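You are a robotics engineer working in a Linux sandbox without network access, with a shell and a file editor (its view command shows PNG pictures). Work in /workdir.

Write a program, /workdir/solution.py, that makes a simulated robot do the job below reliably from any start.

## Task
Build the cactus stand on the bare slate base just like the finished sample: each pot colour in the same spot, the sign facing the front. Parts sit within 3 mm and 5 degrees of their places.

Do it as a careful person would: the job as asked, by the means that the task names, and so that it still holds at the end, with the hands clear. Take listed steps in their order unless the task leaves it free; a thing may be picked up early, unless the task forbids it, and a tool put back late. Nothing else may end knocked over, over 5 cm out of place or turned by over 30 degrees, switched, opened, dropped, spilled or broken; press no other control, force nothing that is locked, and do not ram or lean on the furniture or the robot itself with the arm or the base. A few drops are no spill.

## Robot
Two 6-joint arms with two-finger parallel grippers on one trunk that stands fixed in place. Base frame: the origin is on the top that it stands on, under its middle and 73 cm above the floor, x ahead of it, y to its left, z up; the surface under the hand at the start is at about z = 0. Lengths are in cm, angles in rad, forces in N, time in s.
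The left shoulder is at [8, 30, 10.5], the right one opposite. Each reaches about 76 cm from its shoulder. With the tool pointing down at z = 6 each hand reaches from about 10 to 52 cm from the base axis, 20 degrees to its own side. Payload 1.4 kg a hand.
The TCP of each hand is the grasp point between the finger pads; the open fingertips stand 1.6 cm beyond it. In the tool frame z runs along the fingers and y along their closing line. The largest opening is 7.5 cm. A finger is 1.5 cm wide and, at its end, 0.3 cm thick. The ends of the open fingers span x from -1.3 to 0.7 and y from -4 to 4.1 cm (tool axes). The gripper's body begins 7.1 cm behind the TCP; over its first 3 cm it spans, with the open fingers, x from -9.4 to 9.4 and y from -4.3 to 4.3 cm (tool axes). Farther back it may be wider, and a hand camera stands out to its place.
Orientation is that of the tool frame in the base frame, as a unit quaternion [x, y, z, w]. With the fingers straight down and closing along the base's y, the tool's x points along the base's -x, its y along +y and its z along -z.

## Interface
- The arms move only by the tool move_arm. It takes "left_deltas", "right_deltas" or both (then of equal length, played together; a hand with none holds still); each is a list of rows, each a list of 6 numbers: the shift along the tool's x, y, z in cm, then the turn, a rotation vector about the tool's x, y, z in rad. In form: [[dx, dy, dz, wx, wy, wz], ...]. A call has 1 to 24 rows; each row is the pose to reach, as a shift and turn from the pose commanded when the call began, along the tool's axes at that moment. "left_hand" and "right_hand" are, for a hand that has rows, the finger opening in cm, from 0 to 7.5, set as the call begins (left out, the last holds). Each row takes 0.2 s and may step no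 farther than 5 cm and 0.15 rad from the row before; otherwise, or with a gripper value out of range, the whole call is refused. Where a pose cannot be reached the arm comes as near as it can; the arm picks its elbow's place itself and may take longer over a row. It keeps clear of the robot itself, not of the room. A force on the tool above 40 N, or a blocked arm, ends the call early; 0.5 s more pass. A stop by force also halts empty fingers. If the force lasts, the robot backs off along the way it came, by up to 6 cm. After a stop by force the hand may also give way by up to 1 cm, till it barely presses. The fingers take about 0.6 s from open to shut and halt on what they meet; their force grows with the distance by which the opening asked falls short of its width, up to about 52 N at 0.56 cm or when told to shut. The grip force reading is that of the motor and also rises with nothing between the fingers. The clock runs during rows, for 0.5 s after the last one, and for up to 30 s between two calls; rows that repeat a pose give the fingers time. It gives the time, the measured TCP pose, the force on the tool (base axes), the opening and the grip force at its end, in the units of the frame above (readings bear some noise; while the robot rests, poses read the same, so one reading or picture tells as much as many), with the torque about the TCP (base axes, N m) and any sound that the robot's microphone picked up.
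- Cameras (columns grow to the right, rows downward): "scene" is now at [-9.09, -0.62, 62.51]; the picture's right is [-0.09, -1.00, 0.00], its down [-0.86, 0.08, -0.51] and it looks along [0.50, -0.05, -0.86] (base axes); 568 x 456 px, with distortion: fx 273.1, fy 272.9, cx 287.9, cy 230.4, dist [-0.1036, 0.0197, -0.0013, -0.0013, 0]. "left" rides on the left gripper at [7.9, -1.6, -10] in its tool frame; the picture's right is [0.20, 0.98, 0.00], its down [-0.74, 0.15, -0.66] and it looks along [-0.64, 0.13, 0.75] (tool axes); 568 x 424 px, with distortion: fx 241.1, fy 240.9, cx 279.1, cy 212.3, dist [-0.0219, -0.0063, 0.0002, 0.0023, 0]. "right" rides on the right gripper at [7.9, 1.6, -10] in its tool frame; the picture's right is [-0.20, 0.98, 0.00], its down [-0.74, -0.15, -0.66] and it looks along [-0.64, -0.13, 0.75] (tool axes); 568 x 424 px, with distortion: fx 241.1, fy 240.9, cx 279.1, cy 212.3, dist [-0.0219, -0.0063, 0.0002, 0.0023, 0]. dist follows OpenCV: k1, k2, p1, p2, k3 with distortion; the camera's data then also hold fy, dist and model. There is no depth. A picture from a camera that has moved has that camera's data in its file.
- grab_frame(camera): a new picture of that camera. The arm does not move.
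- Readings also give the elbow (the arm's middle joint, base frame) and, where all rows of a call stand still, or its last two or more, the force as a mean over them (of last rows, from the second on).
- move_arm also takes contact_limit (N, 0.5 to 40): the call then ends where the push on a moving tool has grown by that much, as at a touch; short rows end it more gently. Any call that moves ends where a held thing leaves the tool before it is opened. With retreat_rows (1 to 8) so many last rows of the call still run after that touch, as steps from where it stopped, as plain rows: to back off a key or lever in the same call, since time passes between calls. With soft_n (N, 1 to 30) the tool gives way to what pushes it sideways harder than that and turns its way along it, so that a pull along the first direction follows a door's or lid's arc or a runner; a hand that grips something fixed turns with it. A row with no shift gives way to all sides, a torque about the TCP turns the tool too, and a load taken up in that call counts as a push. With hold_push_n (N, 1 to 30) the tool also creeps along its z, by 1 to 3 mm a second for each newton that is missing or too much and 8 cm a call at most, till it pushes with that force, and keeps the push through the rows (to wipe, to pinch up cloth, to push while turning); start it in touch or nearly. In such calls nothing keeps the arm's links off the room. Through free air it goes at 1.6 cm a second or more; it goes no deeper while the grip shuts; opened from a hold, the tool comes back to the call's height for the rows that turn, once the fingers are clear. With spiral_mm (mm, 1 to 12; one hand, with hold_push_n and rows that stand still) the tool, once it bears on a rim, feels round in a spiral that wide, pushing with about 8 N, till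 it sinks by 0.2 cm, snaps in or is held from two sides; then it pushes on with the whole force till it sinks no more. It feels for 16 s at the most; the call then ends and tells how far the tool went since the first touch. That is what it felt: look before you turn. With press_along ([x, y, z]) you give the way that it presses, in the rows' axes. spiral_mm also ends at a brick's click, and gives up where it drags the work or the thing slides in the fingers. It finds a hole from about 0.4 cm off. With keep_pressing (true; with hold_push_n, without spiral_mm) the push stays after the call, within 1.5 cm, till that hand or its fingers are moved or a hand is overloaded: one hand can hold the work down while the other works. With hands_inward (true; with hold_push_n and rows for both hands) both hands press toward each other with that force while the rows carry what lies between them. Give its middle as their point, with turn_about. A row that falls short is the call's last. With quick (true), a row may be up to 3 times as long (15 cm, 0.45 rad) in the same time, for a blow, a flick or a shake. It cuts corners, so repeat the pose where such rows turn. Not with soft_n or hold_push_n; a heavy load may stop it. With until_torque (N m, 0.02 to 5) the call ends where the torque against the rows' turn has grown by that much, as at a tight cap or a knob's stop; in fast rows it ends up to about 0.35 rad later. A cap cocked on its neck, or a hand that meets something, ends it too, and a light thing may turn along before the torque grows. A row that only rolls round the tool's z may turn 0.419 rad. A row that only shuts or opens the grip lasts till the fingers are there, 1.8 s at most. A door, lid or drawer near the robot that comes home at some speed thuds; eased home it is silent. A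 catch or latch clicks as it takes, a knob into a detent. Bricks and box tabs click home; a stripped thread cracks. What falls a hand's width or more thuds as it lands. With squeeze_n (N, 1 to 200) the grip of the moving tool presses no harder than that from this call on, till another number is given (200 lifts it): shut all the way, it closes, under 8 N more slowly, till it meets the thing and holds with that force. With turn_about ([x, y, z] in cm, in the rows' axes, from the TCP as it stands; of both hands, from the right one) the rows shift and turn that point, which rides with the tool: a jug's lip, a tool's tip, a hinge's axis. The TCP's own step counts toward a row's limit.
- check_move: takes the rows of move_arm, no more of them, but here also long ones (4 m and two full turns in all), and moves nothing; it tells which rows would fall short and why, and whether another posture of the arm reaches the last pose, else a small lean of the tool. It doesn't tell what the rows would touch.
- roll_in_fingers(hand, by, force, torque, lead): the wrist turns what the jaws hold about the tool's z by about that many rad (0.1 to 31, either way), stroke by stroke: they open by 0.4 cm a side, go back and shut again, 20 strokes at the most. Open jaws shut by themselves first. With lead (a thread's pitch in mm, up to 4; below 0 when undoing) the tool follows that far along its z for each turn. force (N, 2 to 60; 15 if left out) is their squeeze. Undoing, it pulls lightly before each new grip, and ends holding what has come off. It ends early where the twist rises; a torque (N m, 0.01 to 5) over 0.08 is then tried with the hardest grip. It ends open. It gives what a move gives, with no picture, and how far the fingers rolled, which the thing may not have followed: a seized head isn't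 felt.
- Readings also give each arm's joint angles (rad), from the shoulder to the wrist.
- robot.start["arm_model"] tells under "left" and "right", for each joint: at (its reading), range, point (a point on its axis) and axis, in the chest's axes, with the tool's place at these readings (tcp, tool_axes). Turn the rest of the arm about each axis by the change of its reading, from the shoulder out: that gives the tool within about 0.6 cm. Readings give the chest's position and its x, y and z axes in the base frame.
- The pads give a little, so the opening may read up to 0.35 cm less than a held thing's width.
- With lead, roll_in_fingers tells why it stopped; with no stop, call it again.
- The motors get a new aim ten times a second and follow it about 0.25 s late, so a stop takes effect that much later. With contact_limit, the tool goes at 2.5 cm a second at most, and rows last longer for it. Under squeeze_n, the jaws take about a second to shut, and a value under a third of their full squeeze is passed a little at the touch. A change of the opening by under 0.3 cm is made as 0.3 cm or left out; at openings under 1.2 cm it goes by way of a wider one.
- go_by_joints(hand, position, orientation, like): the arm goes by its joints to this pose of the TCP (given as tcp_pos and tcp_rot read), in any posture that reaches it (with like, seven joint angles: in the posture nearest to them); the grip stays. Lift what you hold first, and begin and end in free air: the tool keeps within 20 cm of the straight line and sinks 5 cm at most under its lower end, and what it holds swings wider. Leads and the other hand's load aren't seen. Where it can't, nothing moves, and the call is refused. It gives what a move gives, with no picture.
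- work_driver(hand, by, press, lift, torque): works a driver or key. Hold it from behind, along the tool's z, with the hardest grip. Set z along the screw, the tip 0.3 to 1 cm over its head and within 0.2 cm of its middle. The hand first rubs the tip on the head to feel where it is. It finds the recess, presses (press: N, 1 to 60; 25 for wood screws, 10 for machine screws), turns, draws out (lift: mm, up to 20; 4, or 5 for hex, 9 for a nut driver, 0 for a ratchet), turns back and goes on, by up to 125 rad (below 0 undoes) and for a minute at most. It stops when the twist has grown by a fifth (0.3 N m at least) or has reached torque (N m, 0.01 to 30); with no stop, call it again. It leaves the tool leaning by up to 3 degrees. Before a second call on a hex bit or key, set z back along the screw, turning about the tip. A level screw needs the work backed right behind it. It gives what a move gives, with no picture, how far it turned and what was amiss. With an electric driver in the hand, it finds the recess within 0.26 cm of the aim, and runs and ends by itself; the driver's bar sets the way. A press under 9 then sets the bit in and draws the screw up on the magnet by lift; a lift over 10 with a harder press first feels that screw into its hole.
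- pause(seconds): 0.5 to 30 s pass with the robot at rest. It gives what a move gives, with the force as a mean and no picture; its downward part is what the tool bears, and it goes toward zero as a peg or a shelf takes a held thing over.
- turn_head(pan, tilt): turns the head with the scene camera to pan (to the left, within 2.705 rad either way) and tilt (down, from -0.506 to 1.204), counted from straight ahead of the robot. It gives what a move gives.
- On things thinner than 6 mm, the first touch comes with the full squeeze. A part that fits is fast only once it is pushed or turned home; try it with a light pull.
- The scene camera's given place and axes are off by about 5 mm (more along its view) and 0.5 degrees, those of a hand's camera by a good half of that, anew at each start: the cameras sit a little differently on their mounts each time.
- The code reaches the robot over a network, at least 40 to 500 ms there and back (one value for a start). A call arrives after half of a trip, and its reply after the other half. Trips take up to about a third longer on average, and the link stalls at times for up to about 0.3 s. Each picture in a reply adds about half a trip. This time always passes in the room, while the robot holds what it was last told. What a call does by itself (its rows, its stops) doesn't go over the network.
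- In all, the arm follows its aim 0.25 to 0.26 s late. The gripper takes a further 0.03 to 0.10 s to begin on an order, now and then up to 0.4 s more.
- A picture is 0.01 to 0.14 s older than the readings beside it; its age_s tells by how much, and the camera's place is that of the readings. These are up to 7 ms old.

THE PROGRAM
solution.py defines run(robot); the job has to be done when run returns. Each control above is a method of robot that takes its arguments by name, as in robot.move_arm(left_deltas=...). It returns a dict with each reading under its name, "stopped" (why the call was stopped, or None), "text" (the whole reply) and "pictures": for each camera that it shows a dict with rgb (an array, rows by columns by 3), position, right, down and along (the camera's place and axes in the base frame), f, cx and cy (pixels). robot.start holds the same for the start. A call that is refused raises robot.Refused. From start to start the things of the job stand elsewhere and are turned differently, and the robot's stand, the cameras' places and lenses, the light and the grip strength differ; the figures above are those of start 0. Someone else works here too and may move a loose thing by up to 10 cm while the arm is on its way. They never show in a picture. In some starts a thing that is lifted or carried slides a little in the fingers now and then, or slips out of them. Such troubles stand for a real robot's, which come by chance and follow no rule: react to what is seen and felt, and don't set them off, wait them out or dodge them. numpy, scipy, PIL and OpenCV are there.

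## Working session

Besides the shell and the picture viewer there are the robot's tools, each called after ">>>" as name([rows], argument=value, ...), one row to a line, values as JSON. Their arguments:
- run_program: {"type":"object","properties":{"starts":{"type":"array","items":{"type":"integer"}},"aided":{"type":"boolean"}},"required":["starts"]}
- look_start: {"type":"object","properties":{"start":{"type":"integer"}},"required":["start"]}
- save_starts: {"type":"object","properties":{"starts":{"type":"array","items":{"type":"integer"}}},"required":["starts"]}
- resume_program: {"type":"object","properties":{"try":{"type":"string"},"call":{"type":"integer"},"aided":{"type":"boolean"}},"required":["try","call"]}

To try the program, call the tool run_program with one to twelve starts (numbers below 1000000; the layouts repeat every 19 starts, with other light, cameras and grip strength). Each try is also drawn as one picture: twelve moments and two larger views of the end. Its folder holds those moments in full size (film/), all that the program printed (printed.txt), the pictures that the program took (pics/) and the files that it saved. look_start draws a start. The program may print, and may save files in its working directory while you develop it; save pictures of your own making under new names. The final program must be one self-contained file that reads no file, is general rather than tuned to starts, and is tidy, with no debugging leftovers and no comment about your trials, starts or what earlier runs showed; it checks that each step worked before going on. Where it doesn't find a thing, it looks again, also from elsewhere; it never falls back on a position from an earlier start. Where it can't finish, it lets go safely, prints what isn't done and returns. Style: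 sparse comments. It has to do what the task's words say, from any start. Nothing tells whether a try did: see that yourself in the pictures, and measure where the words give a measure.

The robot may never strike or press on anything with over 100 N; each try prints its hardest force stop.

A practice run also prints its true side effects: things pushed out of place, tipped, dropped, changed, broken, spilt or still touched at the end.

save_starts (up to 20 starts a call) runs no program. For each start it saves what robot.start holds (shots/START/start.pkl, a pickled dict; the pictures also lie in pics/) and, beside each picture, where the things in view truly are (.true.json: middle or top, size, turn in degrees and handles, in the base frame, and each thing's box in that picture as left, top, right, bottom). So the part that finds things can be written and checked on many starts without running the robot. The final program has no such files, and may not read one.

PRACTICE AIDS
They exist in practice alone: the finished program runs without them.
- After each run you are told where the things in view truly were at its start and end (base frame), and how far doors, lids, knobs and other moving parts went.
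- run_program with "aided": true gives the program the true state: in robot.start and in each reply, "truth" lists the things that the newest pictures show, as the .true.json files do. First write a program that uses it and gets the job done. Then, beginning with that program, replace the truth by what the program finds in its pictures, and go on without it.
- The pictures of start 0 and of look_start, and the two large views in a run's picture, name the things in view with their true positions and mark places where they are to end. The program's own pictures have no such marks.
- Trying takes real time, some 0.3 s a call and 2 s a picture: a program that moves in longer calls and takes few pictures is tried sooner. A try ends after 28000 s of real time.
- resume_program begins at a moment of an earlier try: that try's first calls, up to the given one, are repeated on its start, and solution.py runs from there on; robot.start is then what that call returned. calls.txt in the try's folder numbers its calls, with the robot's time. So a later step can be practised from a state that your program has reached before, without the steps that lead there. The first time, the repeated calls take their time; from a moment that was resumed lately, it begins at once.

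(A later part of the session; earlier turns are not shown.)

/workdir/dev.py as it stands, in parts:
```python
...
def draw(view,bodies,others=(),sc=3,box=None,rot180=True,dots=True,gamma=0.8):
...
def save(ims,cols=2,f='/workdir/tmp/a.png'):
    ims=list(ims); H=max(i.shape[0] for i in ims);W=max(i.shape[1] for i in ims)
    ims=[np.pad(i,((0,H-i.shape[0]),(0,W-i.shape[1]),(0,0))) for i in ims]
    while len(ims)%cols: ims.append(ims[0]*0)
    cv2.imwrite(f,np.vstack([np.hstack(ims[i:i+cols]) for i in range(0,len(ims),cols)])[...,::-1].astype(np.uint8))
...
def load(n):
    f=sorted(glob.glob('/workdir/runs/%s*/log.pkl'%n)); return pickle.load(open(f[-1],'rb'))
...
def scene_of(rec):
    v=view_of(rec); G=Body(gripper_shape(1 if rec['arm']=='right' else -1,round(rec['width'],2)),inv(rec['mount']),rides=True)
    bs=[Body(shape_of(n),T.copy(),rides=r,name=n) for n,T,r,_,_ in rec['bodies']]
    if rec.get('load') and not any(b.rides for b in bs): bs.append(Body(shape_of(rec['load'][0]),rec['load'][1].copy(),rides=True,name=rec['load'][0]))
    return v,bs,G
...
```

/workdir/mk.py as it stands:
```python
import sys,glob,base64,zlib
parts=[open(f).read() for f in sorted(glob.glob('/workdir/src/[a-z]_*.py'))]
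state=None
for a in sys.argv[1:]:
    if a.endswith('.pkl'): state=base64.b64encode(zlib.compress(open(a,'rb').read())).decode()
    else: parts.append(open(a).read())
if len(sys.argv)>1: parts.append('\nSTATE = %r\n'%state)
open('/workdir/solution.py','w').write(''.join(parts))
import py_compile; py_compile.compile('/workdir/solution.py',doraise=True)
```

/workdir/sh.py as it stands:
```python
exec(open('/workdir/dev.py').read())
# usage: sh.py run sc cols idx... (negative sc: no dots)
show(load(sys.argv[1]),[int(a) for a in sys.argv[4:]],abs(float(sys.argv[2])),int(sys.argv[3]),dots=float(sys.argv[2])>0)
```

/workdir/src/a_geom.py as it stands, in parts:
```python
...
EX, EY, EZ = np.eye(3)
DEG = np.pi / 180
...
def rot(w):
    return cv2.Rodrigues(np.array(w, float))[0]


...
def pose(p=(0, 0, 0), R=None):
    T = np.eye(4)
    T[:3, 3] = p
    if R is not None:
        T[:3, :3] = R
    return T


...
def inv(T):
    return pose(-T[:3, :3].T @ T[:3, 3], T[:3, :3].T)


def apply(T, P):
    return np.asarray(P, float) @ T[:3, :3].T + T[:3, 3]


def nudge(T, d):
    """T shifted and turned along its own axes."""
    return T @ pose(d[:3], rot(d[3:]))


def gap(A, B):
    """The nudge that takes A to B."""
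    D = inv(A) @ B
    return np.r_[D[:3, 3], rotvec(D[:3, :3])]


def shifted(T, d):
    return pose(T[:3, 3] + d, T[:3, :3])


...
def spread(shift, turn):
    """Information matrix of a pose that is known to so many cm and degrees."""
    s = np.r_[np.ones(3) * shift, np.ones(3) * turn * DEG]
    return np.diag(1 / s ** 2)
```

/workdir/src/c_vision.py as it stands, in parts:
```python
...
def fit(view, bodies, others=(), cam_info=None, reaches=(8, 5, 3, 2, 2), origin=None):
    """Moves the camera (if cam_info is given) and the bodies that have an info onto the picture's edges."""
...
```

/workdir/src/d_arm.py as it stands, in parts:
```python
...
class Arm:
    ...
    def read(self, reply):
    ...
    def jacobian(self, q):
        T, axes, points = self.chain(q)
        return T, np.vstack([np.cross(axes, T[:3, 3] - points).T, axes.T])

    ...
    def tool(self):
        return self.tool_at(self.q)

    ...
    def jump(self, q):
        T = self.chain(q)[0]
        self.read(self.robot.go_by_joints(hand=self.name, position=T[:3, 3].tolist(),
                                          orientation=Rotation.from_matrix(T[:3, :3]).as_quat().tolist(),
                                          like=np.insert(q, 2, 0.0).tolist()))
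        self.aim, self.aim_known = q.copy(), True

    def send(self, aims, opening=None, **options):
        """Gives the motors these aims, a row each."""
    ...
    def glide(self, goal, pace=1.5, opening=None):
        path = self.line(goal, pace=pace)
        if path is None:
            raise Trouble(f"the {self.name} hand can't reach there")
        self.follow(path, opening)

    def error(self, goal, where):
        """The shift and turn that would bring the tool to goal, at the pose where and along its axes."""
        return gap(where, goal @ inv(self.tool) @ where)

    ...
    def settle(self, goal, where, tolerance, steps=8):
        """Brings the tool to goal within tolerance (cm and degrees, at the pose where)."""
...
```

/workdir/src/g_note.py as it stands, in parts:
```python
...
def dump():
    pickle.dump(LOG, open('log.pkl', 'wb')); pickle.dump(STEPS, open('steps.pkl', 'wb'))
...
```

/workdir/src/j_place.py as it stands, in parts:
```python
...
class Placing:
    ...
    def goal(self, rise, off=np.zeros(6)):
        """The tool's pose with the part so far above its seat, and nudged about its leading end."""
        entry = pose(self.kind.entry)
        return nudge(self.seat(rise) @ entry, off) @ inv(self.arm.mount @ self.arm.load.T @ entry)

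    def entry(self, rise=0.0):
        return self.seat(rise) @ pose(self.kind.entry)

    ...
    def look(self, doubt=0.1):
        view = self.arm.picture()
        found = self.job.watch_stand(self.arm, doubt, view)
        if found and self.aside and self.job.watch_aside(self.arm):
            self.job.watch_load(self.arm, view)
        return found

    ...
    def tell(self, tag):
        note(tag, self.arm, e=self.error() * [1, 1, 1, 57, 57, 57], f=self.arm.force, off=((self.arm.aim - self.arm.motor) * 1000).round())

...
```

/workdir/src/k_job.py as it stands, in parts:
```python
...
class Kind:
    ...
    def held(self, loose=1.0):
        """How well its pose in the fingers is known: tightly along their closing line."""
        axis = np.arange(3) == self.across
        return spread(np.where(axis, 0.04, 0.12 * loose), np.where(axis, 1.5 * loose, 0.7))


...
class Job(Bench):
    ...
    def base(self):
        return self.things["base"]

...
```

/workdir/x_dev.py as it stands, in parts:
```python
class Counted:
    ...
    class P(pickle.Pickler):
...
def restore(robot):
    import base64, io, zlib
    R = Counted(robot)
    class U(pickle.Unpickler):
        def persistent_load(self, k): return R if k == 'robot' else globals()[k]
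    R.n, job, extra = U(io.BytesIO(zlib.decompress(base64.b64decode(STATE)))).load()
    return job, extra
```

```bash
cd /workdir && sed -n '18,$p' runs/013*/log.txt | cut -c1-170; ls runs/013*/; tail -12 runs/013*/calls.txt
```

```text
17 plan ('panel', 1) panel 1 l cost=0. lean=20. turn=0.
18 part panel 1 l score=0.8 d=[0.03,0.21,-0.23,0.35,-0.09,-0.43] n=274.
19 part panel 1 l score=0.79 d=[-0.11,0.,-0.09,0.11,0.13,0.29] n=247.
20 settle l k=0. e=[0.14,0.01,-0.19,-0.12,-0.27,0.19]
21 part panel 1 l score=0.74 d=[0.07,0.06,0.03,0.01,0.19,0.1] n=216.
22 settle l k=1. e=[0.03,0.06,-0.25,-0.36,0.27,0.18]
23 grip l w=0.33 e=[0.01,0.03,-0.25,-0.36,0.27,0.18] f=[0.,0.3,-0.4]
24 load l score=0.83 d=[-0.,-0.,-0.,0.26,-0.02,0.04] n=126. w=0.33
25 load l score=0.7 d=[-0.,-0.02,-0.,-0.11,-0.05,0.04] n=145. w=0.33
26 stand l score=0.95 d=[0.25,0.36,-0.07,0.46,0.28,0.29] sd=[0.05,0.03,0.02] lean=[]
27 aside r score=0.84 s2=0.9 d=[-0.13,-0.,-0.41,-0.09,2.27,-0.01] sd=[0.03,0.04,0.03] n=236.
28 snapshot 56 hover 
29 load l score=0.88 d=[0.01,0.03,0.01,0.17,0.07,-0.15] n=159. w=0.33
30 stand l score=1. d=[-0.22,-0.14,0.02,-0.14,0.23,-0.28] sd=[0.04,0.03,0.03] lean=[]
31 aside r score=0.79 s2=0.84 d=[0.05,-0.,-0.08,-0.05,-0.24,-0.18] sd=[0.03,0.04,0.03] n=206.
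32 load l score=0.89 d=[0.01,0.01,0.01,0.09,0.07,0.11] n=158. w=0.33
33 settle l k=0. e=[-0.01,-0.42,0.26,-0.59,-0.26,-0.1]
34 settle l k=4. e=[-0.01,-0.01,-0.01,0.53,-0.19,-0.27]
35 load l score=0.77 d=[0.,-0.07,0.,-0.89,0.07,-0.42] n=158. w=0.33
36 stand l score=1. d=[0.04,-0.05,0.01,-0.09,-0.06,-0.08] sd=[0.04,0.04,0.04] lean=[]
37 aside r score=0.8 s2=0.91 d=[-0.06,0.01,0.23,0.03,-0.12,-0.08] sd=[0.03,0.04,0.03] n=230.
38 load l score=0.76 d=[-0.01,-0.05,-0.,-0.2,-0.07,0.09] n=160. w=0.33
39 settle l k=0. e=[0.1,0.07,-0.24,1.51,-0.13,0.06]
40 settle l k=1. e=[0.03,-0.04,-0.02,1.08,-0.05,0.01]
41 load l score=0.77 d=[-0.,-0.05,-0.,-0.36,-0.01,-0.41] n=165. w=0.33
42 stand l score=1. d=[-0.02,-0.02,0.05,-0.1,-0.,0.] sd=[0.04,0.04,0.04] lean=[]
43 aside r score=0.85 s2=0.89 d=[0.01,0.,-0.13,-0.05,0.1,0.2] sd=[0.03,0.04,0.02] n=244.
44 load l score=0.73 d=[0.,0.01,0.,-0.07,0.03,-0.15] n=164. w=0.33
45 settle l k=0. e=[0.,-0.01,0.15,1.47,-0.17,0.38]
46 snapshot 68 aligned 
47 aligned l e=[0.01,-0.03,0.87,-1.75,0.05,-0.38] f=[-1.2,3.4,-0.2] off=[-1.,24.,-0.,-1.,13.,1.]
48 down l e=[-0.,0.01,0.8,-1.64,0.1,-0.38] f=[-0.7,0.3,2.7] off=[0.,33.,-1.,-0.,7.,1.]
49 down l e=[-0.,0.02,0.77,-1.61,0.11,-0.38] f=[-1.9,2.8,3.4] off=[2.,43.,-2.,0.,7.,1.]
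50 down l e=[0.04,-0.08,0.56,-1.58,0.12,-0.38] f=[-2.1,2.7,5.] off=[-1.,48.,-1.,6.,8.,2.]
51 load l score=0.64 d=[0.,0.02,0.,0.21,0.03,0.06] n=130. w=0.33
52 stand l score=1. d=[0.01,0.06,-0.14,0.13,0.07,0.06] sd=[0.04,0.04,0.04] lean=[]
53 aside r score=0.8 s2=0.84 d=[-0.01,0.,0.11,0.05,0.02,0.17] sd=[0.03,0.04,0.03] n=203.
54 load l score=0.86 d=[-0.,0.05,-0.,0.53,-0.03,0.4] n=157. w=0.33
55 rim l e=[0.03,-0.06,0.79,-0.92,0.08,0.18] f=[-2.1,2.7,5.] off=[-1.,48.,-1.,6.,8.,2.]
calls.txt
film
film.png
log.pkl
log.txt
pics
printed.txt
snap_056_hover.pkl
snap_068_aligned.pkl
solution.py
steps.pkl
62 111.4 s move_arm
63 112.3 s move_arm
64 112.4 s grab_frame
65 112.7 s grab_frame
66 113.7 s move_arm
67 113.8 s grab_frame
68 114.0 s grab_frame
69 115.2 s move_arm
70 116.0 s move_arm
71 116.8 s move_arm
72 116.9 s grab_frame
73 117.2 s grab_frame
```

```bash
cd /workdir && cat > e7.py <<'E'


def run(robot):
    job, ex = restore(robot); P = ex['P']; arm = P.arm
    try:
        P.tell('start')
        down = arm.tool[:3, :3].T @ -EZ
        r = job.robot.move_arm(left_deltas=[[0] * 6] * 3, hold_push_n=8, spiral_mm=3, press_along=down.tolist())
        print(r['text'][:1500]); arm.read(r); P.tell('spiral'); P.look(); P.tell('seen')
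    except Trouble as e:
        print('TROUBLE', e)
    finally:
        dump()
E
python mk.py x_dev.py e7.py runs/013_start0/snap_068_aligned.pkl
```

```text
(no output)
```

>>> resume_program(try="013_start0", call=68)

```text
start 0: the program ran to its end; ended at 118 s after 3 calls; force stops 0; side effects: cs side0 is still touched; picture: runs/014_start0/film.png
truly, at the start (base frame, cm): bare slate base middle [25.5, -10.6, 0.8], turned -88.0 degrees; stepped side panel middle [44.8, 9.5, 7.2], turned -90.0 degrees; stepped side panel middle [44.8, 4.5, 7.2], turned -90.0 degrees; plant shelf board middle [8.3, -7.2, 0.4], turned 98.0 degrees; plant shelf board middle [26.4, 5.5, 0.4], turned -59.0 degrees; plant shelf board middle [34.9, 7.5, 0.4], turned -84.0 degrees; red-potted cactus middle [19.4, -23.7, 1.5], turned -116.0 degrees; pink-potted cactus middle [15.0, -17.7, 2.3], turned -87.0 degrees; yellow-potted cactus middle [28.0, -26.0, 1.7], turned -133.0 degrees; blue-potted cactus middle [30.2, -30.9, 1.5], turned -61.0 degrees; black-potted cactus middle [37.3, -18.5, 2.3], turned -165.0 degrees; white-potted cactus middle [35.6, -27.3, 2.0], turned -75.0 degrees; little shop sign middle [41.5, -7.5, 1.7], turned -90.0 degrees; white eaves frame middle [42.3, 25.5, 0.4], turned -90.0 degrees; gold finial middle [41.6, 35.5, 1.3], turned 90.0 degrees; glazed roof middle [27.3, 26.0, 3.2], turned -90.0 degrees
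truly, at the end (base frame, cm): bare slate base middle [25.5, -10.6, 0.8], turned -88.0 degrees; stepped side panel middle [25.9, -4.7, 7.5], turned -88.0 degrees; stepped side panel middle [44.8, 4.5, 7.2], turned -90.0 degrees; plant shelf board middle [8.3, -7.2, 0.4], turned 98.0 degrees; plant shelf board middle [26.4, 5.5, 0.4], turned -59.0 degrees; plant shelf board middle [34.9, 7.5, 0.4], turned -84.0 degrees; red-potted cactus middle [19.4, -23.7, 1.5], turned -116.0 degrees; pink-potted cactus middle [15.0, -17.7, 2.3], turned -87.0 degrees; yellow-potted cactus middle [28.0, -26.0, 1.7], turned -133.0 degrees; blue-potted cactus middle [30.2, -30.9, 1.5], turned -61.0 degrees; black-potted cactus middle [37.3, -18.5, 2.3], turned -165.0 degrees; white-potted cactus middle [35.6, -27.3, 2.0], turned -75.0 degrees; little shop sign middle [41.5, -7.5, 1.7], turned -90.0 degrees; orange crate kit middle [32.3, -43.0, 0.9], turned -88.0 degrees; green cactus kit middle [24.3, -43.0, 0.9], turned -88.0 degrees; finished sample stand middle [54.6, -27.9, 7.5], turned -116.0 degrees
truly, parts that move: brown mailer left inner wall turns from 90 (shut) to 0 (open) degrees: 0 at the start, 0 to 0 on the way, 0 at the end
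t: 117.7
left_tcp_pos: [25.6, -5.98, 7.97]
left_tcp_rot: [0.005, 0.975, -0.014, 0.221]
left_contact_force: [1.0, -0.4, 0.7]
left_mean force: [-0.39, -0.64, 6.2]
left_wrist_torque: [0.02, 0.09, 0.03]
left_gripper_width: 0.33
left_gripper_force: 52.2
left_joint angles: [1.138, 0.403, 0.0, 1.515, 0.995, 1.96, 1.082]
left_elbow: [11.2, 18.79, 34.79]
right_tcp_pos: [29.41, -21.81, 13.74]
right_tcp_rot: [0.748, -0.555, -0.262, -0.252]
right_contact_force: [0.2, -0.3, -0.1]
right_mean force: [-0.05, -0.63, 1.59]
right_wrist_torque: [-0.02, 0.02, 0.02]
right_gripper_width: 7.5
right_gripper_force: 0.0
right_joint angles: [0.005, -0.073, 0.0, 1.908, 1.454, 0.838, -1.916]
right_elbow: [6.11, -30.02, 36.8]
left joints allow a turn about the tool's z of: [3.316, -0.873]
the left tool went since the first touch: [-0.01, -0.01, -0.78]
chest position: [-0.01, 0.02, 10.49]
chest axes: [[1.0, 0.0, 0.0], [0.0, 1.0, 0.0], [0.0, 0.0, 1.0]]
head pan, tilt: [-0.089, 1.04]
stopped in row 3 (left hand): it sank and bears again, or is held from two sides; the commanded pose is now the measured one
```

```bash
cd /workdir && cut -c1-170 runs/014*/log.txt; cat > e7.py <<'E'


def run(robot):
    job, ex = restore(robot); P = ex['P']; arm = P.arm
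    def spiral(mm):
        down = arm.tool[:3, :3].T @ -EZ
        r = job.robot.move_arm(left_deltas=[[0] * 6] * 3, hold_push_n=8, spiral_mm=mm, press_along=down.tolist())
        arm.read(r); arm.aim = arm.motor.copy()
        print(r['t'], r['stopped'], [v for k, v in r.items() if 'since' in k], P.error() * [1, 1, 1, 57, 57, 57])
        return r
    try:
        for off in [(0,0,0,0,0,0),(.15,0,0,0,0,0),(0,.15,0,0,0,0),(-.1,-.15,0,0,0,0),(0,0,0,0,0,1),(0,.05,0,0,0,-1.2),(0,0,0,0,0,2),(.1,.1,0,0,2,1),(0,.1,0,0,-3,-1),(0,-.1,0,2.5,0,0), (0,0,0,0,0,0)]:
            off = np.array(off) * [1, 1, 1, DEG, DEG, DEG]
            g = P.goal(P.kind.depth + .25 + 3.5 * abs(off[4]), off)
            arm.glide(shifted(arm.tool, (P.kind.depth + .3 - P.error()[2]) * EZ), 0.4)
            arm.glide(g, .5)
            P.look()
            g = P.goal(P.kind.depth + .25 + 3.5 * abs(off[4]), off)
            arm.settle(g, P.entry(P.kind.depth), P.kind.put)
            print('try', off * [1, 1, 1, 57, 57, 57], P.error() * [1, 1, 1, 57, 57, 57], job.robot.last['t'])
            spiral(3)
    except Trouble as e:
        print('TROUBLE', e)
    finally:
        dump()
E
python - <<'E'
p='/workdir/src/k_job.py'; s=open(p).read()
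s=s.replace("""        return spread(np.where(axis, 0.04, 0.12 * loose), np.where(axis, 1.5 * loose, 0.7))""","""        return spread(np.where(axis, 0.02, 0.12 * loose), np.where(axis, 1.5 * loose, 0.15))""")
open(p,'w').write(s)
E
python mk.py x_dev.py e7.py runs/013_start0/snap_068_aligned.pkl
```

```text
0 start l e=[0.01,-0.03,0.87,-1.75,0.05,-0.38] f=[-1.2,3.4,-0.2] off=[-1.,24.,-0.,-1.,13.,1.]
1 spiral l e=[0.08,-0.09,-0.12,-1.88,-0.01,-0.58] f=[1.,-0.4,0.7] off=[-0.,20.,-35.,42.,14.,6.]
2 load l score=0.73 d=[0.,0.01,0.,0.21,0.02,0.01] n=114. w=0.33
3 stand l score=0.99 d=[0.04,0.05,-0.03,0.01,0.02,0.06] sd=[0.03,0.02,0.02] lean=[]
4 aside r score=0.8 s2=0.83 d=[-0.02,0.,-0.01,-0.02,0.,0.02] sd=[0.03,0.04,0.04] n=190.
5 load l score=0.71 d=[0.,0.01,0.,0.14,0.02,0.13] n=114. w=0.33
6 seen l e=[0.03,-0.11,-0.09,-1.56,0.02,-0.48] f=[1.,-0.4,0.7] off=[-0.,20.,-35.,42.,14.,6.]
```

>>> resume_program(try="013_start0", call=68)

```text
start 0: the program ran to its end; ended at 420 s after 140 calls; force stops 0; side effects: cs side0 is still touched; picture: runs/015_start0/film.png
truly, at the start (base frame, cm): bare slate base middle [25.5, -10.6, 0.8], turned -88.0 degrees; stepped side panel middle [44.8, 9.5, 7.2], turned -90.0 degrees; stepped side panel middle [44.8, 4.5, 7.2], turned -90.0 degrees; plant shelf board middle [8.3, -7.2, 0.4], turned 98.0 degrees; plant shelf board middle [26.4, 5.5, 0.4], turned -59.0 degrees; plant shelf board middle [34.9, 7.5, 0.4], turned -84.0 degrees; red-potted cactus middle [19.4, -23.7, 1.5], turned -116.0 degrees; pink-potted cactus middle [15.0, -17.7, 2.3], turned -87.0 degrees; yellow-potted cactus middle [28.0, -26.0, 1.7], turned -133.0 degrees; blue-potted cactus middle [30.2, -30.9, 1.5], turned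 -61.0 degrees; black-potted cactus middle [37.3, -18.5, 2.3], turned -165.0 degrees; white-potted cactus middle [35.6, -27.3, 2.0], turned -75.0 degrees; little shop sign middle [41.5, -7.5, 1.7], turned -90.0 degrees; white eaves frame middle [42.3, 25.5, 0.4], turned -90.0 degrees; gold finial middle [41.6, 35.5, 1.3], turned 90.0 degrees; glazed roof middle [27.3, 26.0, 3.2], turned -90.0 degrees
truly, at the end (base frame, cm): bare slate base middle [26.4, -11.1, 0.8], turned -85.0 degrees; stepped side panel middle [26.5, -5.4, 7.6], turned -84.0 degrees; stepped side panel middle [44.8, 4.5, 7.2], turned -90.0 degrees; plant shelf board middle [8.3, -7.2, 0.4], turned 98.0 degrees; plant shelf board middle [26.4, 5.5, 0.4], turned -59.0 degrees; plant shelf board middle [34.9, 7.5, 0.4], turned -84.0 degrees; red-potted cactus middle [19.4, -23.7, 1.5], turned -116.0 degrees; pink-potted cactus middle [15.0, -17.7, 2.3], turned -87.0 degrees; yellow-potted cactus middle [28.0, -26.0, 1.7], turned -133.0 degrees; blue-potted cactus middle [30.2, -30.9, 1.5], turned -61.0 degrees; black-potted cactus middle [37.3, -18.5, 2.3], turned -165.0 degrees; white-potted cactus middle [35.6, -27.3, 2.0], turned -75.0 degrees; little shop sign middle [41.5, -7.5, 1.7], turned -90.0 degrees; orange crate kit middle [32.3, -43.0, 0.9], turned -88.0 degrees; green cactus kit middle [24.3, -43.0, 0.9], turned -88.0 degrees; finished sample stand middle [54.6, -27.9, 7.5], turned -116.0 degrees
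try [0. 0. 0. 0. 0. 0.] [-0.01 -0.02  0.97 -0.04 -0.13 -0.4 ] 120.9
139.6 None [[0.01, -0.01, -0.07]] [ 0.18 -0.21 -0.19 -0.41 -2.13 -1.05]
try [0.15 0.   0.   0.   0.   0.  ] [-0.02 -0.11  0.21  0.96  1.4  -0.5 ] 149.7
167.1 None [[-0.01, 0.02, -0.06]] [ 0.22  0.    0.03  0.54  0.93 -0.62]
try [0.   0.15 0.   0.   0.   0.  ] [ 0.09 -0.09  0.07 -0.64  1.41 -0.15] 177.0
194.4 None [[-0.02, 0.01, -0.07]] [ 0.11 -0.16 -0.12 -1.23  1.02 -0.77]
try [-0.1  -0.15  0.    0.    0.    0.  ] [ 0.16 -0.06  0.18 -0.24  1.21  0.29] 205.5
222.9 None [[-0.03, 0.01, -0.08]] [ 0.3  -0.03 -0.04 -0.79  0.58 -0.13]
try [0.   0.   0.   0.   0.   0.99] [ 0.09 -0.03 -0.01 -0.15  0.43  0.43] 232.9
250.7 None [[0.02, -0.01, -0.03]] [ 0.11 -0.12 -0.19 -1.13  0.07  0.62]
try [ 0.    0.05  0.    0.    0.   -1.19] [ 0.06 -0.1  -0.03 -0.32  0.42  0.01] 260.9
278.3 None [[0.02, 0.0, -0.02]] [ 0.09 -0.15 -0.18 -0.98  0.23 -0.35]
try [0.   0.   0.   0.   0.   1.99] [ 0.01 -0.01 -0.01  0.65  0.47  0.8 ] 288.5
306.1 None [[0.02, -0.02, -0.02]] [ 0.08 -0.11 -0.16 -0.1  -0.09  0.94]
try [0.1  0.1  0.   0.   1.99 0.99] [ 0.02 -0.05  0.22 -1.24  2.72  1.13] 316.8
334.5 None [[0.01, -0.02, -0.06]] [ 0.08 -0.1  -0.   -1.98  2.26  0.6 ]
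try [ 0.    0.1   0.    0.   -2.98 -0.99] [ 0.24 -0.04  0.15  0.26 -1.5  -0.01] 345.6
363.2 None [[0.16, 0.09, -0.2]] [ 0.68 -0.1  -0.16 -0.9  -4.51 -0.09]
try [ 0.   -0.1   0.    2.49  0.    0.  ] [ 0.09 -0.03  0.05  2.58 -0.18 -0.07] 374.6
392.2 None [[0.02, 0.02, -0.02]] [ 0.25 -0.09 -0.1   1.81 -1.57 -0.18]
try [0. 0. 0. 0. 0. 0.] [ 0.03 -0.05  0.07  0.54  1.   -0.16] 403.0
420.4 None [[-0.03, -0.01, -0.09]] [ 0.07 -0.11 -0.13 -0.03  0.28 -0.15]
```

```bash
cd /workdir && grep -E "stand|aside" runs/015*/log.txt | cut -c1-120 | head -14; python sh.py 015 -3 3 2 8 14 2>&1 | tail -1; grep -n aside runs/015*/log.txt | cut -c1-20 | head -4
```

```text
1 stand l score=1. d=[-0.01,0.,-0.05,0.08,-0.04,-0.06] sd=[0.04,0.03,0.03] lean=[]
2 aside r score=0.81 s2=0.91 d=[-0.04,0.,0.02,-0.,-0.19,0.01] sd=[0.03,0.02,0.02] n=232.
6 stand l score=1. d=[0.1,-0.01,-0.04,-0.25,0.27,0.42] sd=[0.04,0.02,0.02] lean=[]
7 aside r score=0.79 s2=0.86 d=[-0.19,0.,0.15,0.,2.25,0.01] sd=[0.03,0.02,0.03] n=207.
11 stand l score=0.99 d=[0.03,0.07,0.06,0.25,-0.41,-0.02] sd=[0.03,0.02,0.02] lean=[]
12 aside r score=0.79 s2=0.83 d=[0.03,0.,-0.05,0.,-0.22,0.01] sd=[0.03,0.02,0.03] n=202.
16 stand l score=0.99 d=[0.05,-0.04,-0.08,0.03,0.02,-0.01] sd=[0.03,0.02,0.02] lean=[]
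17 aside r score=0.74 s2=0.83 d=[0.01,0.,0.02,-0.,-0.31,0.] sd=[0.03,0.02,0.03] n=203.
21 stand l score=0.98 d=[0.15,-0.04,0.06,0.,-0.16,0.3] sd=[0.03,0.02,0.02] lean=[]
22 aside r score=0.77 s2=0.83 d=[0.,0.,-0.06,-0.,-0.25,0.01] sd=[0.03,0.02,0.03] n=199.
26 stand l score=0.99 d=[0.08,-0.08,0.,-0.01,0.02,0.29] sd=[0.03,0.02,0.02] lean=[]
27 aside r score=0.79 s2=0.83 d=[-0.01,0.,0.01,-0.,0.12,0.] sd=[0.03,0.02,0.03] n=202.
31 stand l score=0.99 d=[0.13,-0.06,0.01,-0.13,0.,0.37] sd=[0.03,0.02,0.02] lean=[]
32 aside r score=0.77 s2=0.83 d=[-0.,0.,0.01,-0.,-0.,0.] sd=[0.03,0.02,0.03] n=202.
KeyError: 'rgb'
3:2 aside r score=0.
8:7 aside r score=0.
13:12 aside r score=
18:17 aside r score=
```

View /workdir/tmp/a.png

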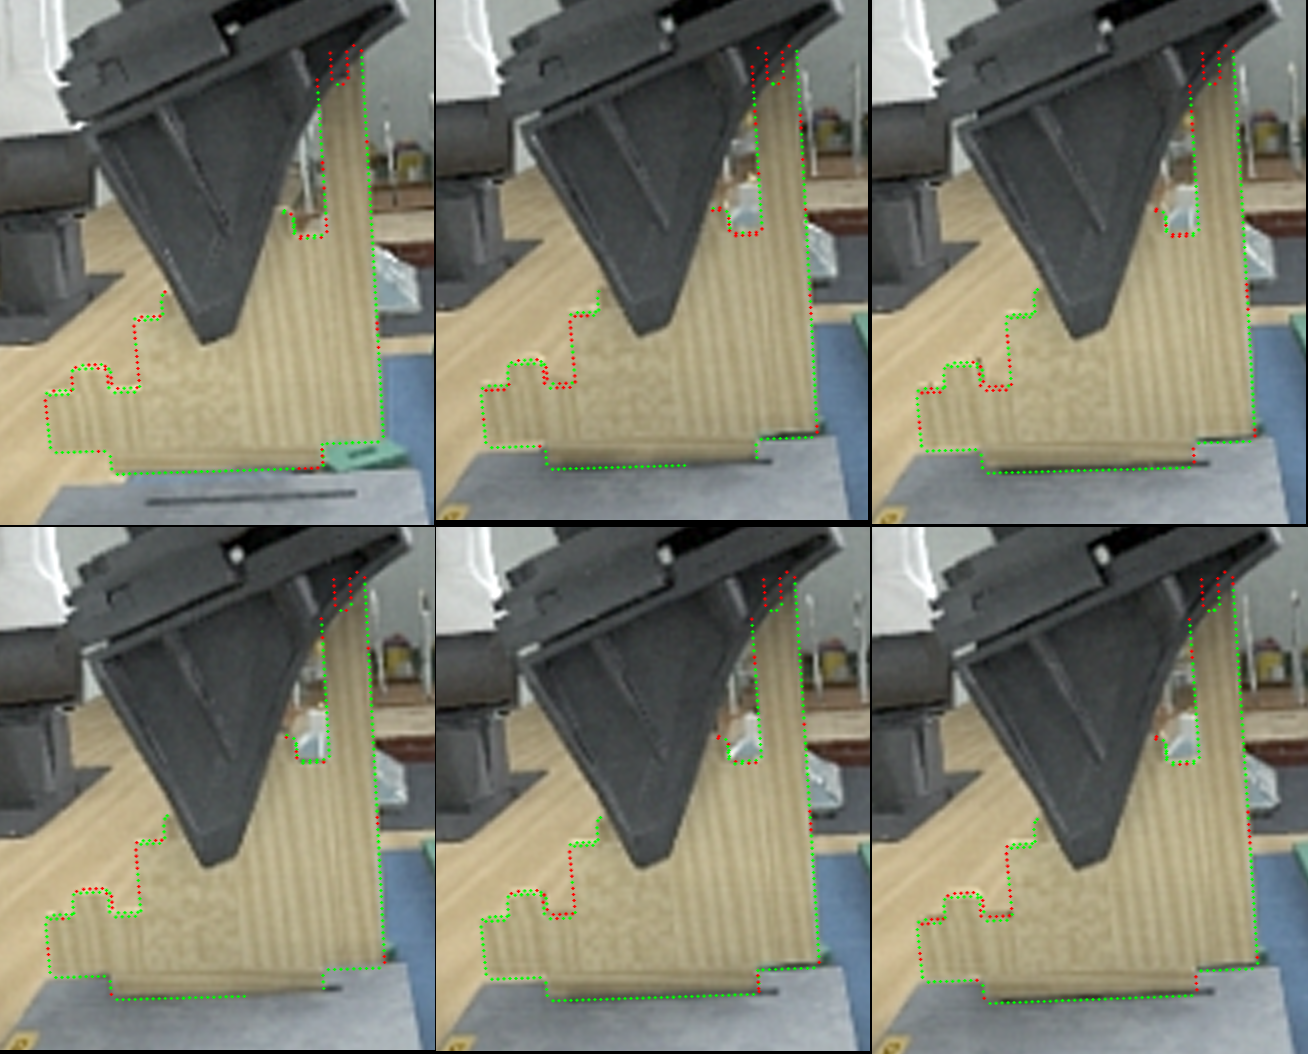

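```bash
cd /workdir && python - <<'E'
s=open('/workdir/e7.py').read()
s=s.replace("""        return r
""","""        if not r['stopped']:
            T = arm.tool; arm.jump(arm.motor); print('   jump', gap(T, arm.tool) * [1, 1, 1, 57, 57, 57], job.robot.last['t'], r['left_mean force'], arm.force)
        return r
""").replace("r['stopped'], [v","str(r['stopped'])[:44], [v")
open('/workdir/e7.py','w').write(s)
E
python mk.py x_dev.py e7.py runs/013_start0/snap_068_aligned.pkl
```

```text
(no output)
```

>>> resume_program(try="013_start0", call=68)

```text
start 0: the program crashed; ended at 306 s after 91 calls; force stops 0; side effects: cs side0 is still touched; picture: runs/016_start0/film.png
truly, at the start (base frame, cm): bare slate base middle [25.5, -10.6, 0.8], turned -88.0 degrees; stepped side panel middle [44.8, 9.5, 7.2], turned -90.0 degrees; stepped side panel middle [44.8, 4.5, 7.2], turned -90.0 degrees; plant shelf board middle [8.3, -7.2, 0.4], turned 98.0 degrees; plant shelf board middle [26.4, 5.5, 0.4], turned -59.0 degrees; plant shelf board middle [34.9, 7.5, 0.4], turned -84.0 degrees; red-potted cactus middle [19.4, -23.7, 1.5], turned -116.0 degrees; pink-potted cactus middle [15.0, -17.7, 2.3], turned -87.0 degrees; yellow-potted cactus middle [28.0, -26.0, 1.7], turned -133.0 degrees; blue-potted cactus middle [30.2, -30.9, 1.5], turned -61.0 degrees; black-potted cactus middle [37.3, -18.5, 2.3], turned -165.0 degrees; white-potted cactus middle [35.6, -27.3, 2.0], turned -75.0 degrees; little shop sign middle [41.5, -7.5, 1.7], turned -90.0 degrees; white eaves frame middle [42.3, 25.5, 0.4], turned -90.0 degrees; gold finial middle [41.6, 35.5, 1.3], turned 90.0 degrees; glazed roof middle [27.3, 26.0, 3.2], turned -90.0 degrees
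truly, at the end (base frame, cm): bare slate base middle [25.5, -10.7, 0.8], turned -88.0 degrees; stepped side panel middle [25.6, -4.8, 8.7], turned -89.0 degrees; stepped side panel middle [44.8, 4.5, 7.2], turned -90.0 degrees; plant shelf board middle [8.3, -7.2, 0.4], turned 98.0 degrees; plant shelf board middle [26.4, 5.5, 0.4], turned -59.0 degrees; plant shelf board middle [34.9, 7.5, 0.4], turned -84.0 degrees; red-potted cactus middle [19.4, -23.7, 1.5], turned -116.0 degrees; pink-potted cactus middle [15.0, -17.7, 2.3], turned -87.0 degrees; yellow-potted cactus middle [28.0, -26.0, 1.7], turned -133.0 degrees; blue-potted cactus middle [30.2, -30.9, 1.5], turned -61.0 degrees; black-potted cactus middle [37.3, -18.5, 2.3], turned -165.0 degrees; white-potted cactus middle [35.6, -27.3, 2.0], turned -75.0 degrees; little shop sign middle [41.5, -7.5, 1.7], turned -90.0 degrees; orange crate kit middle [32.3, -43.0, 0.9], turned -88.0 degrees; green cactus kit middle [24.3, -43.0, 0.9], turned -88.0 degrees; finished sample stand middle [54.6, -27.9, 7.5], turned -116.0 degrees
try [0. 0. 0. 0. 0. 0.] [-0.03  0.03  1.26 -0.09 -0.05  0.41] 122.1
128.3 stopped in row 3 (left hand): it sank and be [[0.03, -0.09, -0.92]] [ 0.02 -0.1  -0.12 -0.78  0.26 -0.62]
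try [0.15 0.   0.   0.   0.   0.  ] [ 0.01 -0.11  0.86  0.31  0.31 -0.45] 138.1
156.5 None [[0.02, 0.0, -0.01]] [ 0.17 -0.13 -0.07 -0.15 -0.68 -1.06]
   jump [ 0.01 -0.04 -0.11  0.14 -0.02  0.12] 157.4 [-1.93, 0.48, 9.3] [-0.2 -0.2  0.7]
try [0.   0.15 0.   0.   0.   0.  ] [ 0.01  0.15  1.23 -0.07  0.97 -0.02] 166.2
184.2 None [[0.01, 0.03, -0.19]] [ 0.46 -0.11  0.53 -2.14 -2.15 -0.88]
   jump [-0.06 -0.02 -0.11  0.02 -0.23  0.04] 185.0 [-1.85, 0.2, 9.18] [-0.4 -0.3  2.8]
try [-0.1  -0.15  0.    0.    0.    0.  ] [-0.09 -0.13  0.99  0.01 -0.21  0.28] 189.0
207.2 None [[-0.07, -0.01, 0.01]] [-0.09 -0.61  0.86 -4.32 -1.64 -1.41]
   jump [-0.06 -0.05 -0.09  0.14 -0.13  0.21] 208.0 [0.4, -0.08, 9.24] [-0.4  0.1  2.6]
try [0.   0.   0.   0.   0.   0.99] [-0.02  0.04  1.21  0.21 -0.06  1.45] 216.2
224.0 stopped in row 3 (left hand): it sank and be [[0.0, -0.05, -0.9]] [ 0.04 -0.12 -0.02  0.46 -0.56  0.32]
try [ 0.    0.05  0.    0.    0.   -1.19] [-0.04  0.09  1.17 -0.8   0.72 -0.67] 232.1
251.0 None [[0.04, -0.02, -0.01]] [ 0.08 -0.02 -0.27 -1.38  0.45 -1.27]
   jump [ 0.01 -0.03 -0.14  0.12 -0.02  0.01] 251.8 [-2.76, 0.34, 9.15] [ 0.  -0.6  2.2]
try [0.   0.   0.   0.   0.   1.99] [-0.05  0.01  1.15  0.21  0.39  1.68] 257.2
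275.6 None [[-0.07, 0.04, 0.03]] [ 0.38 -0.55  0.78 -4.66 -3.81 -1.07]
   jump [-0.1  -0.06 -0.06  0.12 -0.21  0.07] 276.5 [0.32, -0.96, 9.17] [ 1.4 -0.1  2.9]
try [0.1  0.1  0.   0.   1.99 0.99] [0.15 0.1  1.24 1.03 2.93 0.55] 284.8
302.4 None [[0.03, 0.05, -0.2]] [ 0.74 -0.06  0.78 -1.29 -0.7  -0.3 ]
   jump [-0.12 -0.04 -0.08  0.03 -0.32 -0.  ] 303.3 [-1.91, -0.23, 9.39] [-0.8 -0.7  2.7]
Traceback (most recent call last):
  File "solution.py", line 1472, in run
    print('try', off * [1, 1, 1, 57, 57, 57], P.error() * [1, 1, 1, 57, 57, 57], job.robot.last['t'])
                                                                                 ~~~~~~~~~~~~~~^^^^^
KeyError: 't'
```

```bash
cd /workdir && cat > t3.py <<'E'
exec(open('/workdir/dev.py').read())
L=load('013'); D=[1,1,1,57.3,57.3,57.3]
def rel(rec):
    W=rec['mount']@rec['load'][1]; return W
first=[r for r in L if r['tag']=='load'][0]
ims=[]
for run,idx in (('013',[26,30,36,42,52]),('014',[3]),('015',[6,11,16,21,26,31])):
  L=load(run)
  for i in idx:
    r=L[i]; v,bs,G=scene_of(r); base,p=bs[0],bs[-1]
    W=r['mount']@p.T
    # finger based
    closing=W[:3,1]*np.sign(W[1,1]); tip=apply(W,(0.6,0,3.4)); W0=pose(tip*[1,0,1],rot(np.cross(closing,EY)))@pose(-tip)@W
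    G.info=spread(.1,.05); T0=G.T.copy(); fit(v,[G],[p],None,(4,3,2,2)); dG=gap(T0,G.T); G.info=None
    fit(v,[base],[G,p],spread(.2,.5),(4,3,2,2))
    ent=lambda C: gap(nudge(base.T,[.6,5.8,1.6-.82,0,0,0]),v.T@C@pose((0,0,-.82)))*D
    C0=inv(r['mount'])@W0; out=[ent(C0)[[1,3,5]]]
    for sd in (0.2,0.5,3):
        p.T=C0.copy(); p.info=spread([.02,.1,.02],[sd,.2,sd]); fit(v,[p],[G,base],None,(4,3,2,2)); out.append(ent(p.T)[[1,3,5]])
    print(run,i,'fing',dG[:3].round(2),'z %.2f'%ent(C0)[2],*[o.round(2) for o in out])
    if (run,i) in (('013',42),('014',3)): ims.append(draw(v,[p,base],[G],sc=4,box=(170,150,400,424)))
save(ims,2)
E
python t3.py
```

```text
013 26 fing [-0.   -0.01 -0.  ] z 2.09 [ 0.    0.04 -0.74] [-0.02  0.14 -0.77] [-0.02  0.29 -0.8 ] [-0.11 -0.42 -1.67]
013 30 fing [ 0.   -0.02 -0.01] z 0.84 [0.35 0.07 0.25] [0.36 0.13 0.24] [0.36 0.19 0.23] [0.36 0.21 0.22]
013 36 fing [ 0.   -0.02 -0.  ] z 1.04 [-0.   -0.97  0.5 ] [-0.   -1.02  0.4 ] [-0.07 -1.64 -0.12] [-0.08 -1.73 -0.17]
013 42 fing [-0.   -0.02 -0.  ] z 1.00 [ 0.12 -0.45  0.54] [ 0.11 -0.29  0.58] [ 0.12 -0.18  0.59] [-0.04 -1.68 -0.47]
013 52 fing [-0.   -0.01 -0.  ] z 0.69 [ 0.01 -0.43  0.48] [ 0.   -0.42  0.48] [ 0.   -0.41  0.48] [ 0.   -0.4   0.48]
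014 3 fing [-0.   -0.01 -0.01] z -0.09 [ 0.   -0.6   0.28] [ 0.   -0.55  0.3 ] [ 0.01 -0.47  0.3 ] [ 0.01 -0.4   0.29]
015 6 fing [ 0.01 -0.02 -0.01] z 0.06 [0.02 2.15 0.42] [0.04 2.25 0.19] [0.04 2.52 0.03] [0.05 2.67 0.01]
015 11 fing [ 0.01 -0.02 -0.01] z 0.16 [0.02 0.7  0.96] [0.   0.58 0.74] [-0.01  0.42  0.65] [-0.02  0.35  0.64]
015 16 fing [ 0.01 -0.02 -0.01] z 0.07 [0.03 1.75 1.06] [0.02 1.66 0.78] [-0.    1.47  0.62] [-0.01  1.4   0.58]
015 21 fing [ 0.01 -0.02 -0.01] z 0.07 [0.04 1.21 1.43] [0.06 1.26 1.21] [0.   0.92 0.62] [-0.01  0.81  0.55]
015 26 fing [ 0.01 -0.02 -0.01] z -0.01 [0.03 0.98 1.16] [0.02 0.91 0.8 ] [0.   0.71 0.55] [-0.01  0.62  0.51]
015 31 fing [ 0.02 -0.02 -0.02] z 0.02 [0.04 1.79 1.66] [0.07 1.81 1.41] [0.   1.36 0.73] [-0.    1.24  0.69]
```

View /workdir/tmp/a.png

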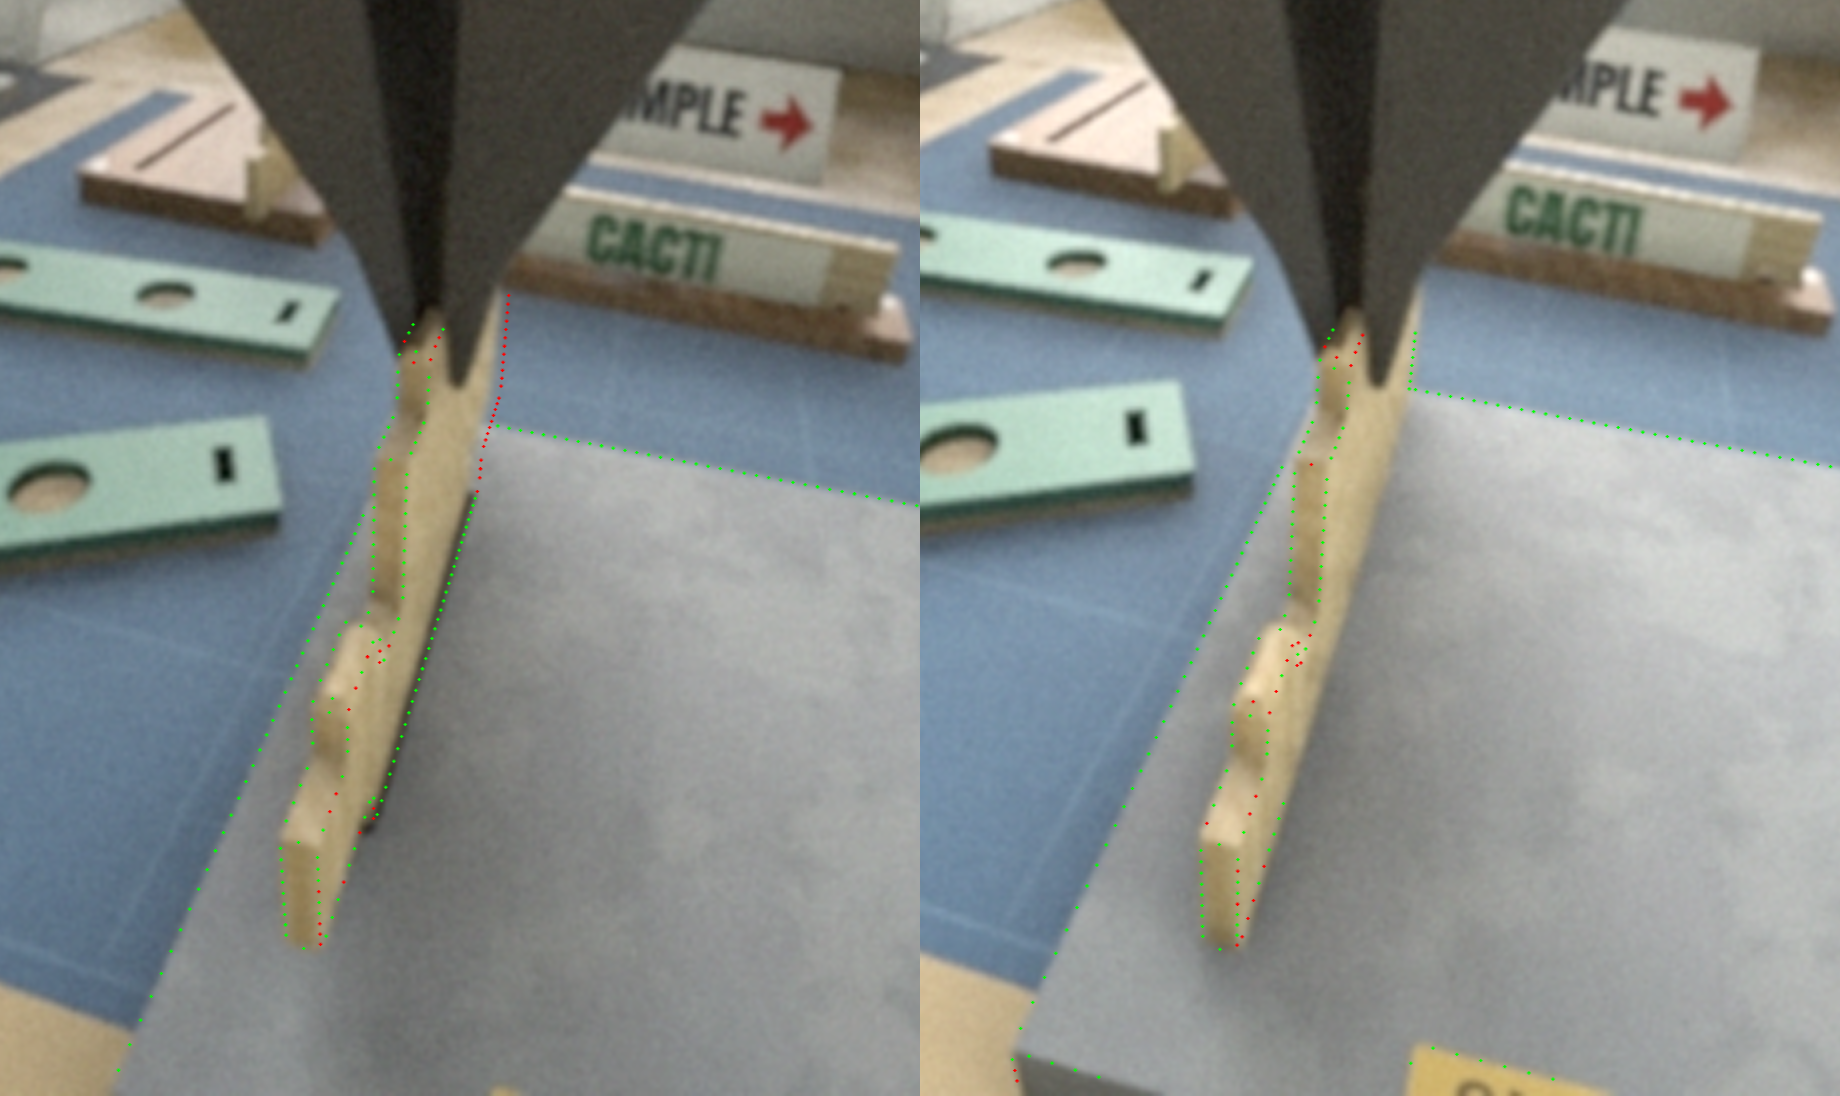

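```bash
cd /workdir
cat > e7.py <<'E'


def run(robot):
    job, ex = restore(robot); P = ex['P']; arm = P.arm
    down = arm.tool[:3, :3].T @ -EZ
    r = job.robot.move_arm(left_deltas=[[0] * 6] * 3, hold_push_n=8, spiral_mm=3, press_along=down.tolist())
    arm.read(r); arm.aim = arm.motor.copy(); q0 = arm.motor.copy()
    rng = np.random.default_rng(0); data = []
    for k in range(30):
        d = rng.normal(size=6) * [.008, .012, .012, .025, .025, .025]; d[1] += .03
        arm.send([q0 + d] * 5); r = job.robot.last
        J = arm.jacobian(arm.motor)[1]
        data.append((arm.aim - arm.motor, J, r['left_mean force'], r['left_wrist_torque'], arm.motor.copy()))
    pickle.dump(data, open('kp.pkl', 'wb'))
E
python mk.py x_dev.py e7.py runs/013_start0/snap_068_aligned.pkl
```

```text
(no output)
```

>>> resume_program(try="013_start0", call=68)

```text
start 0: the program ran to its end; ended at 166 s after 31 calls; force stops 0; side effects: cs side0 is still touched; picture: runs/017_start0/film.png
truly, at the start (base frame, cm): bare slate base middle [25.5, -10.6, 0.8], turned -88.0 degrees; stepped side panel middle [44.8, 9.5, 7.2], turned -90.0 degrees; stepped side panel middle [44.8, 4.5, 7.2], turned -90.0 degrees; plant shelf board middle [8.3, -7.2, 0.4], turned 98.0 degrees; plant shelf board middle [26.4, 5.5, 0.4], turned -59.0 degrees; plant shelf board middle [34.9, 7.5, 0.4], turned -84.0 degrees; red-potted cactus middle [19.4, -23.7, 1.5], turned -116.0 degrees; pink-potted cactus middle [15.0, -17.7, 2.3], turned -87.0 degrees; yellow-potted cactus middle [28.0, -26.0, 1.7], turned -133.0 degrees; blue-potted cactus middle [30.2, -30.9, 1.5], turned -61.0 degrees; black-potted cactus middle [37.3, -18.5, 2.3], turned -165.0 degrees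; white-potted cactus middle [35.6, -27.3, 2.0], turned -75.0 degrees; little shop sign middle [41.5, -7.5, 1.7], turned -90.0 degrees; white eaves frame middle [42.3, 25.5, 0.4], turned -90.0 degrees; gold finial middle [41.6, 35.5, 1.3], turned 90.0 degrees; glazed roof middle [27.3, 26.0, 3.2], turned -90.0 degrees
truly, at the end (base frame, cm): bare slate base middle [25.5, -10.7, 0.8], turned -88.0 degrees; stepped side panel middle [25.9, -4.8, 7.5], turned -88.0 degrees; stepped side panel middle [44.8, 4.5, 7.2], turned -90.0 degrees; plant shelf board middle [8.3, -7.2, 0.4], turned 98.0 degrees; plant shelf board middle [26.4, 5.5, 0.4], turned -59.0 degrees; plant shelf board middle [34.9, 7.5, 0.4], turned -84.0 degrees; red-potted cactus middle [19.4, -23.7, 1.5], turned -116.0 degrees; pink-potted cactus middle [15.0, -17.7, 2.3], turned -87.0 degrees; yellow-potted cactus middle [28.0, -26.0, 1.7], turned -133.0 degrees; blue-potted cactus middle [30.2, -30.9, 1.5], turned -61.0 degrees; black-potted cactus middle [37.3, -18.5, 2.3], turned -165.0 degrees; white-potted cactus middle [35.6, -27.3, 2.0], turned -75.0 degrees; little shop sign middle [41.5, -7.5, 1.7], turned -90.0 degrees; orange crate kit middle [32.3, -43.0, 0.9], turned -88.0 degrees; green cactus kit middle [24.3, -43.0, 0.9], turned -88.0 degrees; finished sample stand middle [54.6, -27.9, 7.5], turned -116.0 degrees
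```

```bash
cd /workdir && python - <<'E'
import pickle,glob,numpy as np
np.set_printoptions(precision=3,suppress=True,linewidth=200)
D=pickle.load(open(sorted(glob.glob('runs/*/kp.pkl'))[-1],'rb'))
off=np.array([d[0] for d in D]); tau=np.array([-(d[1][:3].T@np.array(d[2])/100+d[1][3:].T@np.array(d[3])) for d in D])
for j in range(6):
    p=np.polyfit(off[:,j],tau[:,j],1); print(j,p,np.std(tau[:,j]-np.polyval(p,off[:,j])),off[:,j].std())
print(np.array([d[4] for d in D]).std(0)); print(D[0][1])
E
```

```text
0 [49.01  -0.029] 0.21771902060564566 0.00645659983668784
1 [6.764 1.465] 0.7958537006655558 0.009324417342611422
2 [84.39 -0.05] 0.6218390715383761 0.011533837215810956
3 [ 6.882 -0.396] 0.6697428256329537 0.025199885857989494
4 [ 5.824 -0.075] 0.10229663298641753 0.01672310900905587
5 [6.575 0.118] 0.1107499960363179 0.014720848435706941
[0.003 0.003 0.004 0.004 0.003 0.009]
[[-36.032  -1.088 -11.228 -10.072  15.061  -0.074]
 [-19.538   2.366  24.412  21.898   7.592  -4.392]
 [ -0.    -38.9   -28.498  -3.432   2.626   0.112]
 [  0.      0.909   0.909   0.909   0.407  -0.43 ]
 [  0.      0.418   0.418   0.418  -0.885   0.03 ]
 [ -1.      0.     -0.     -0.      0.224   0.902]]
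```

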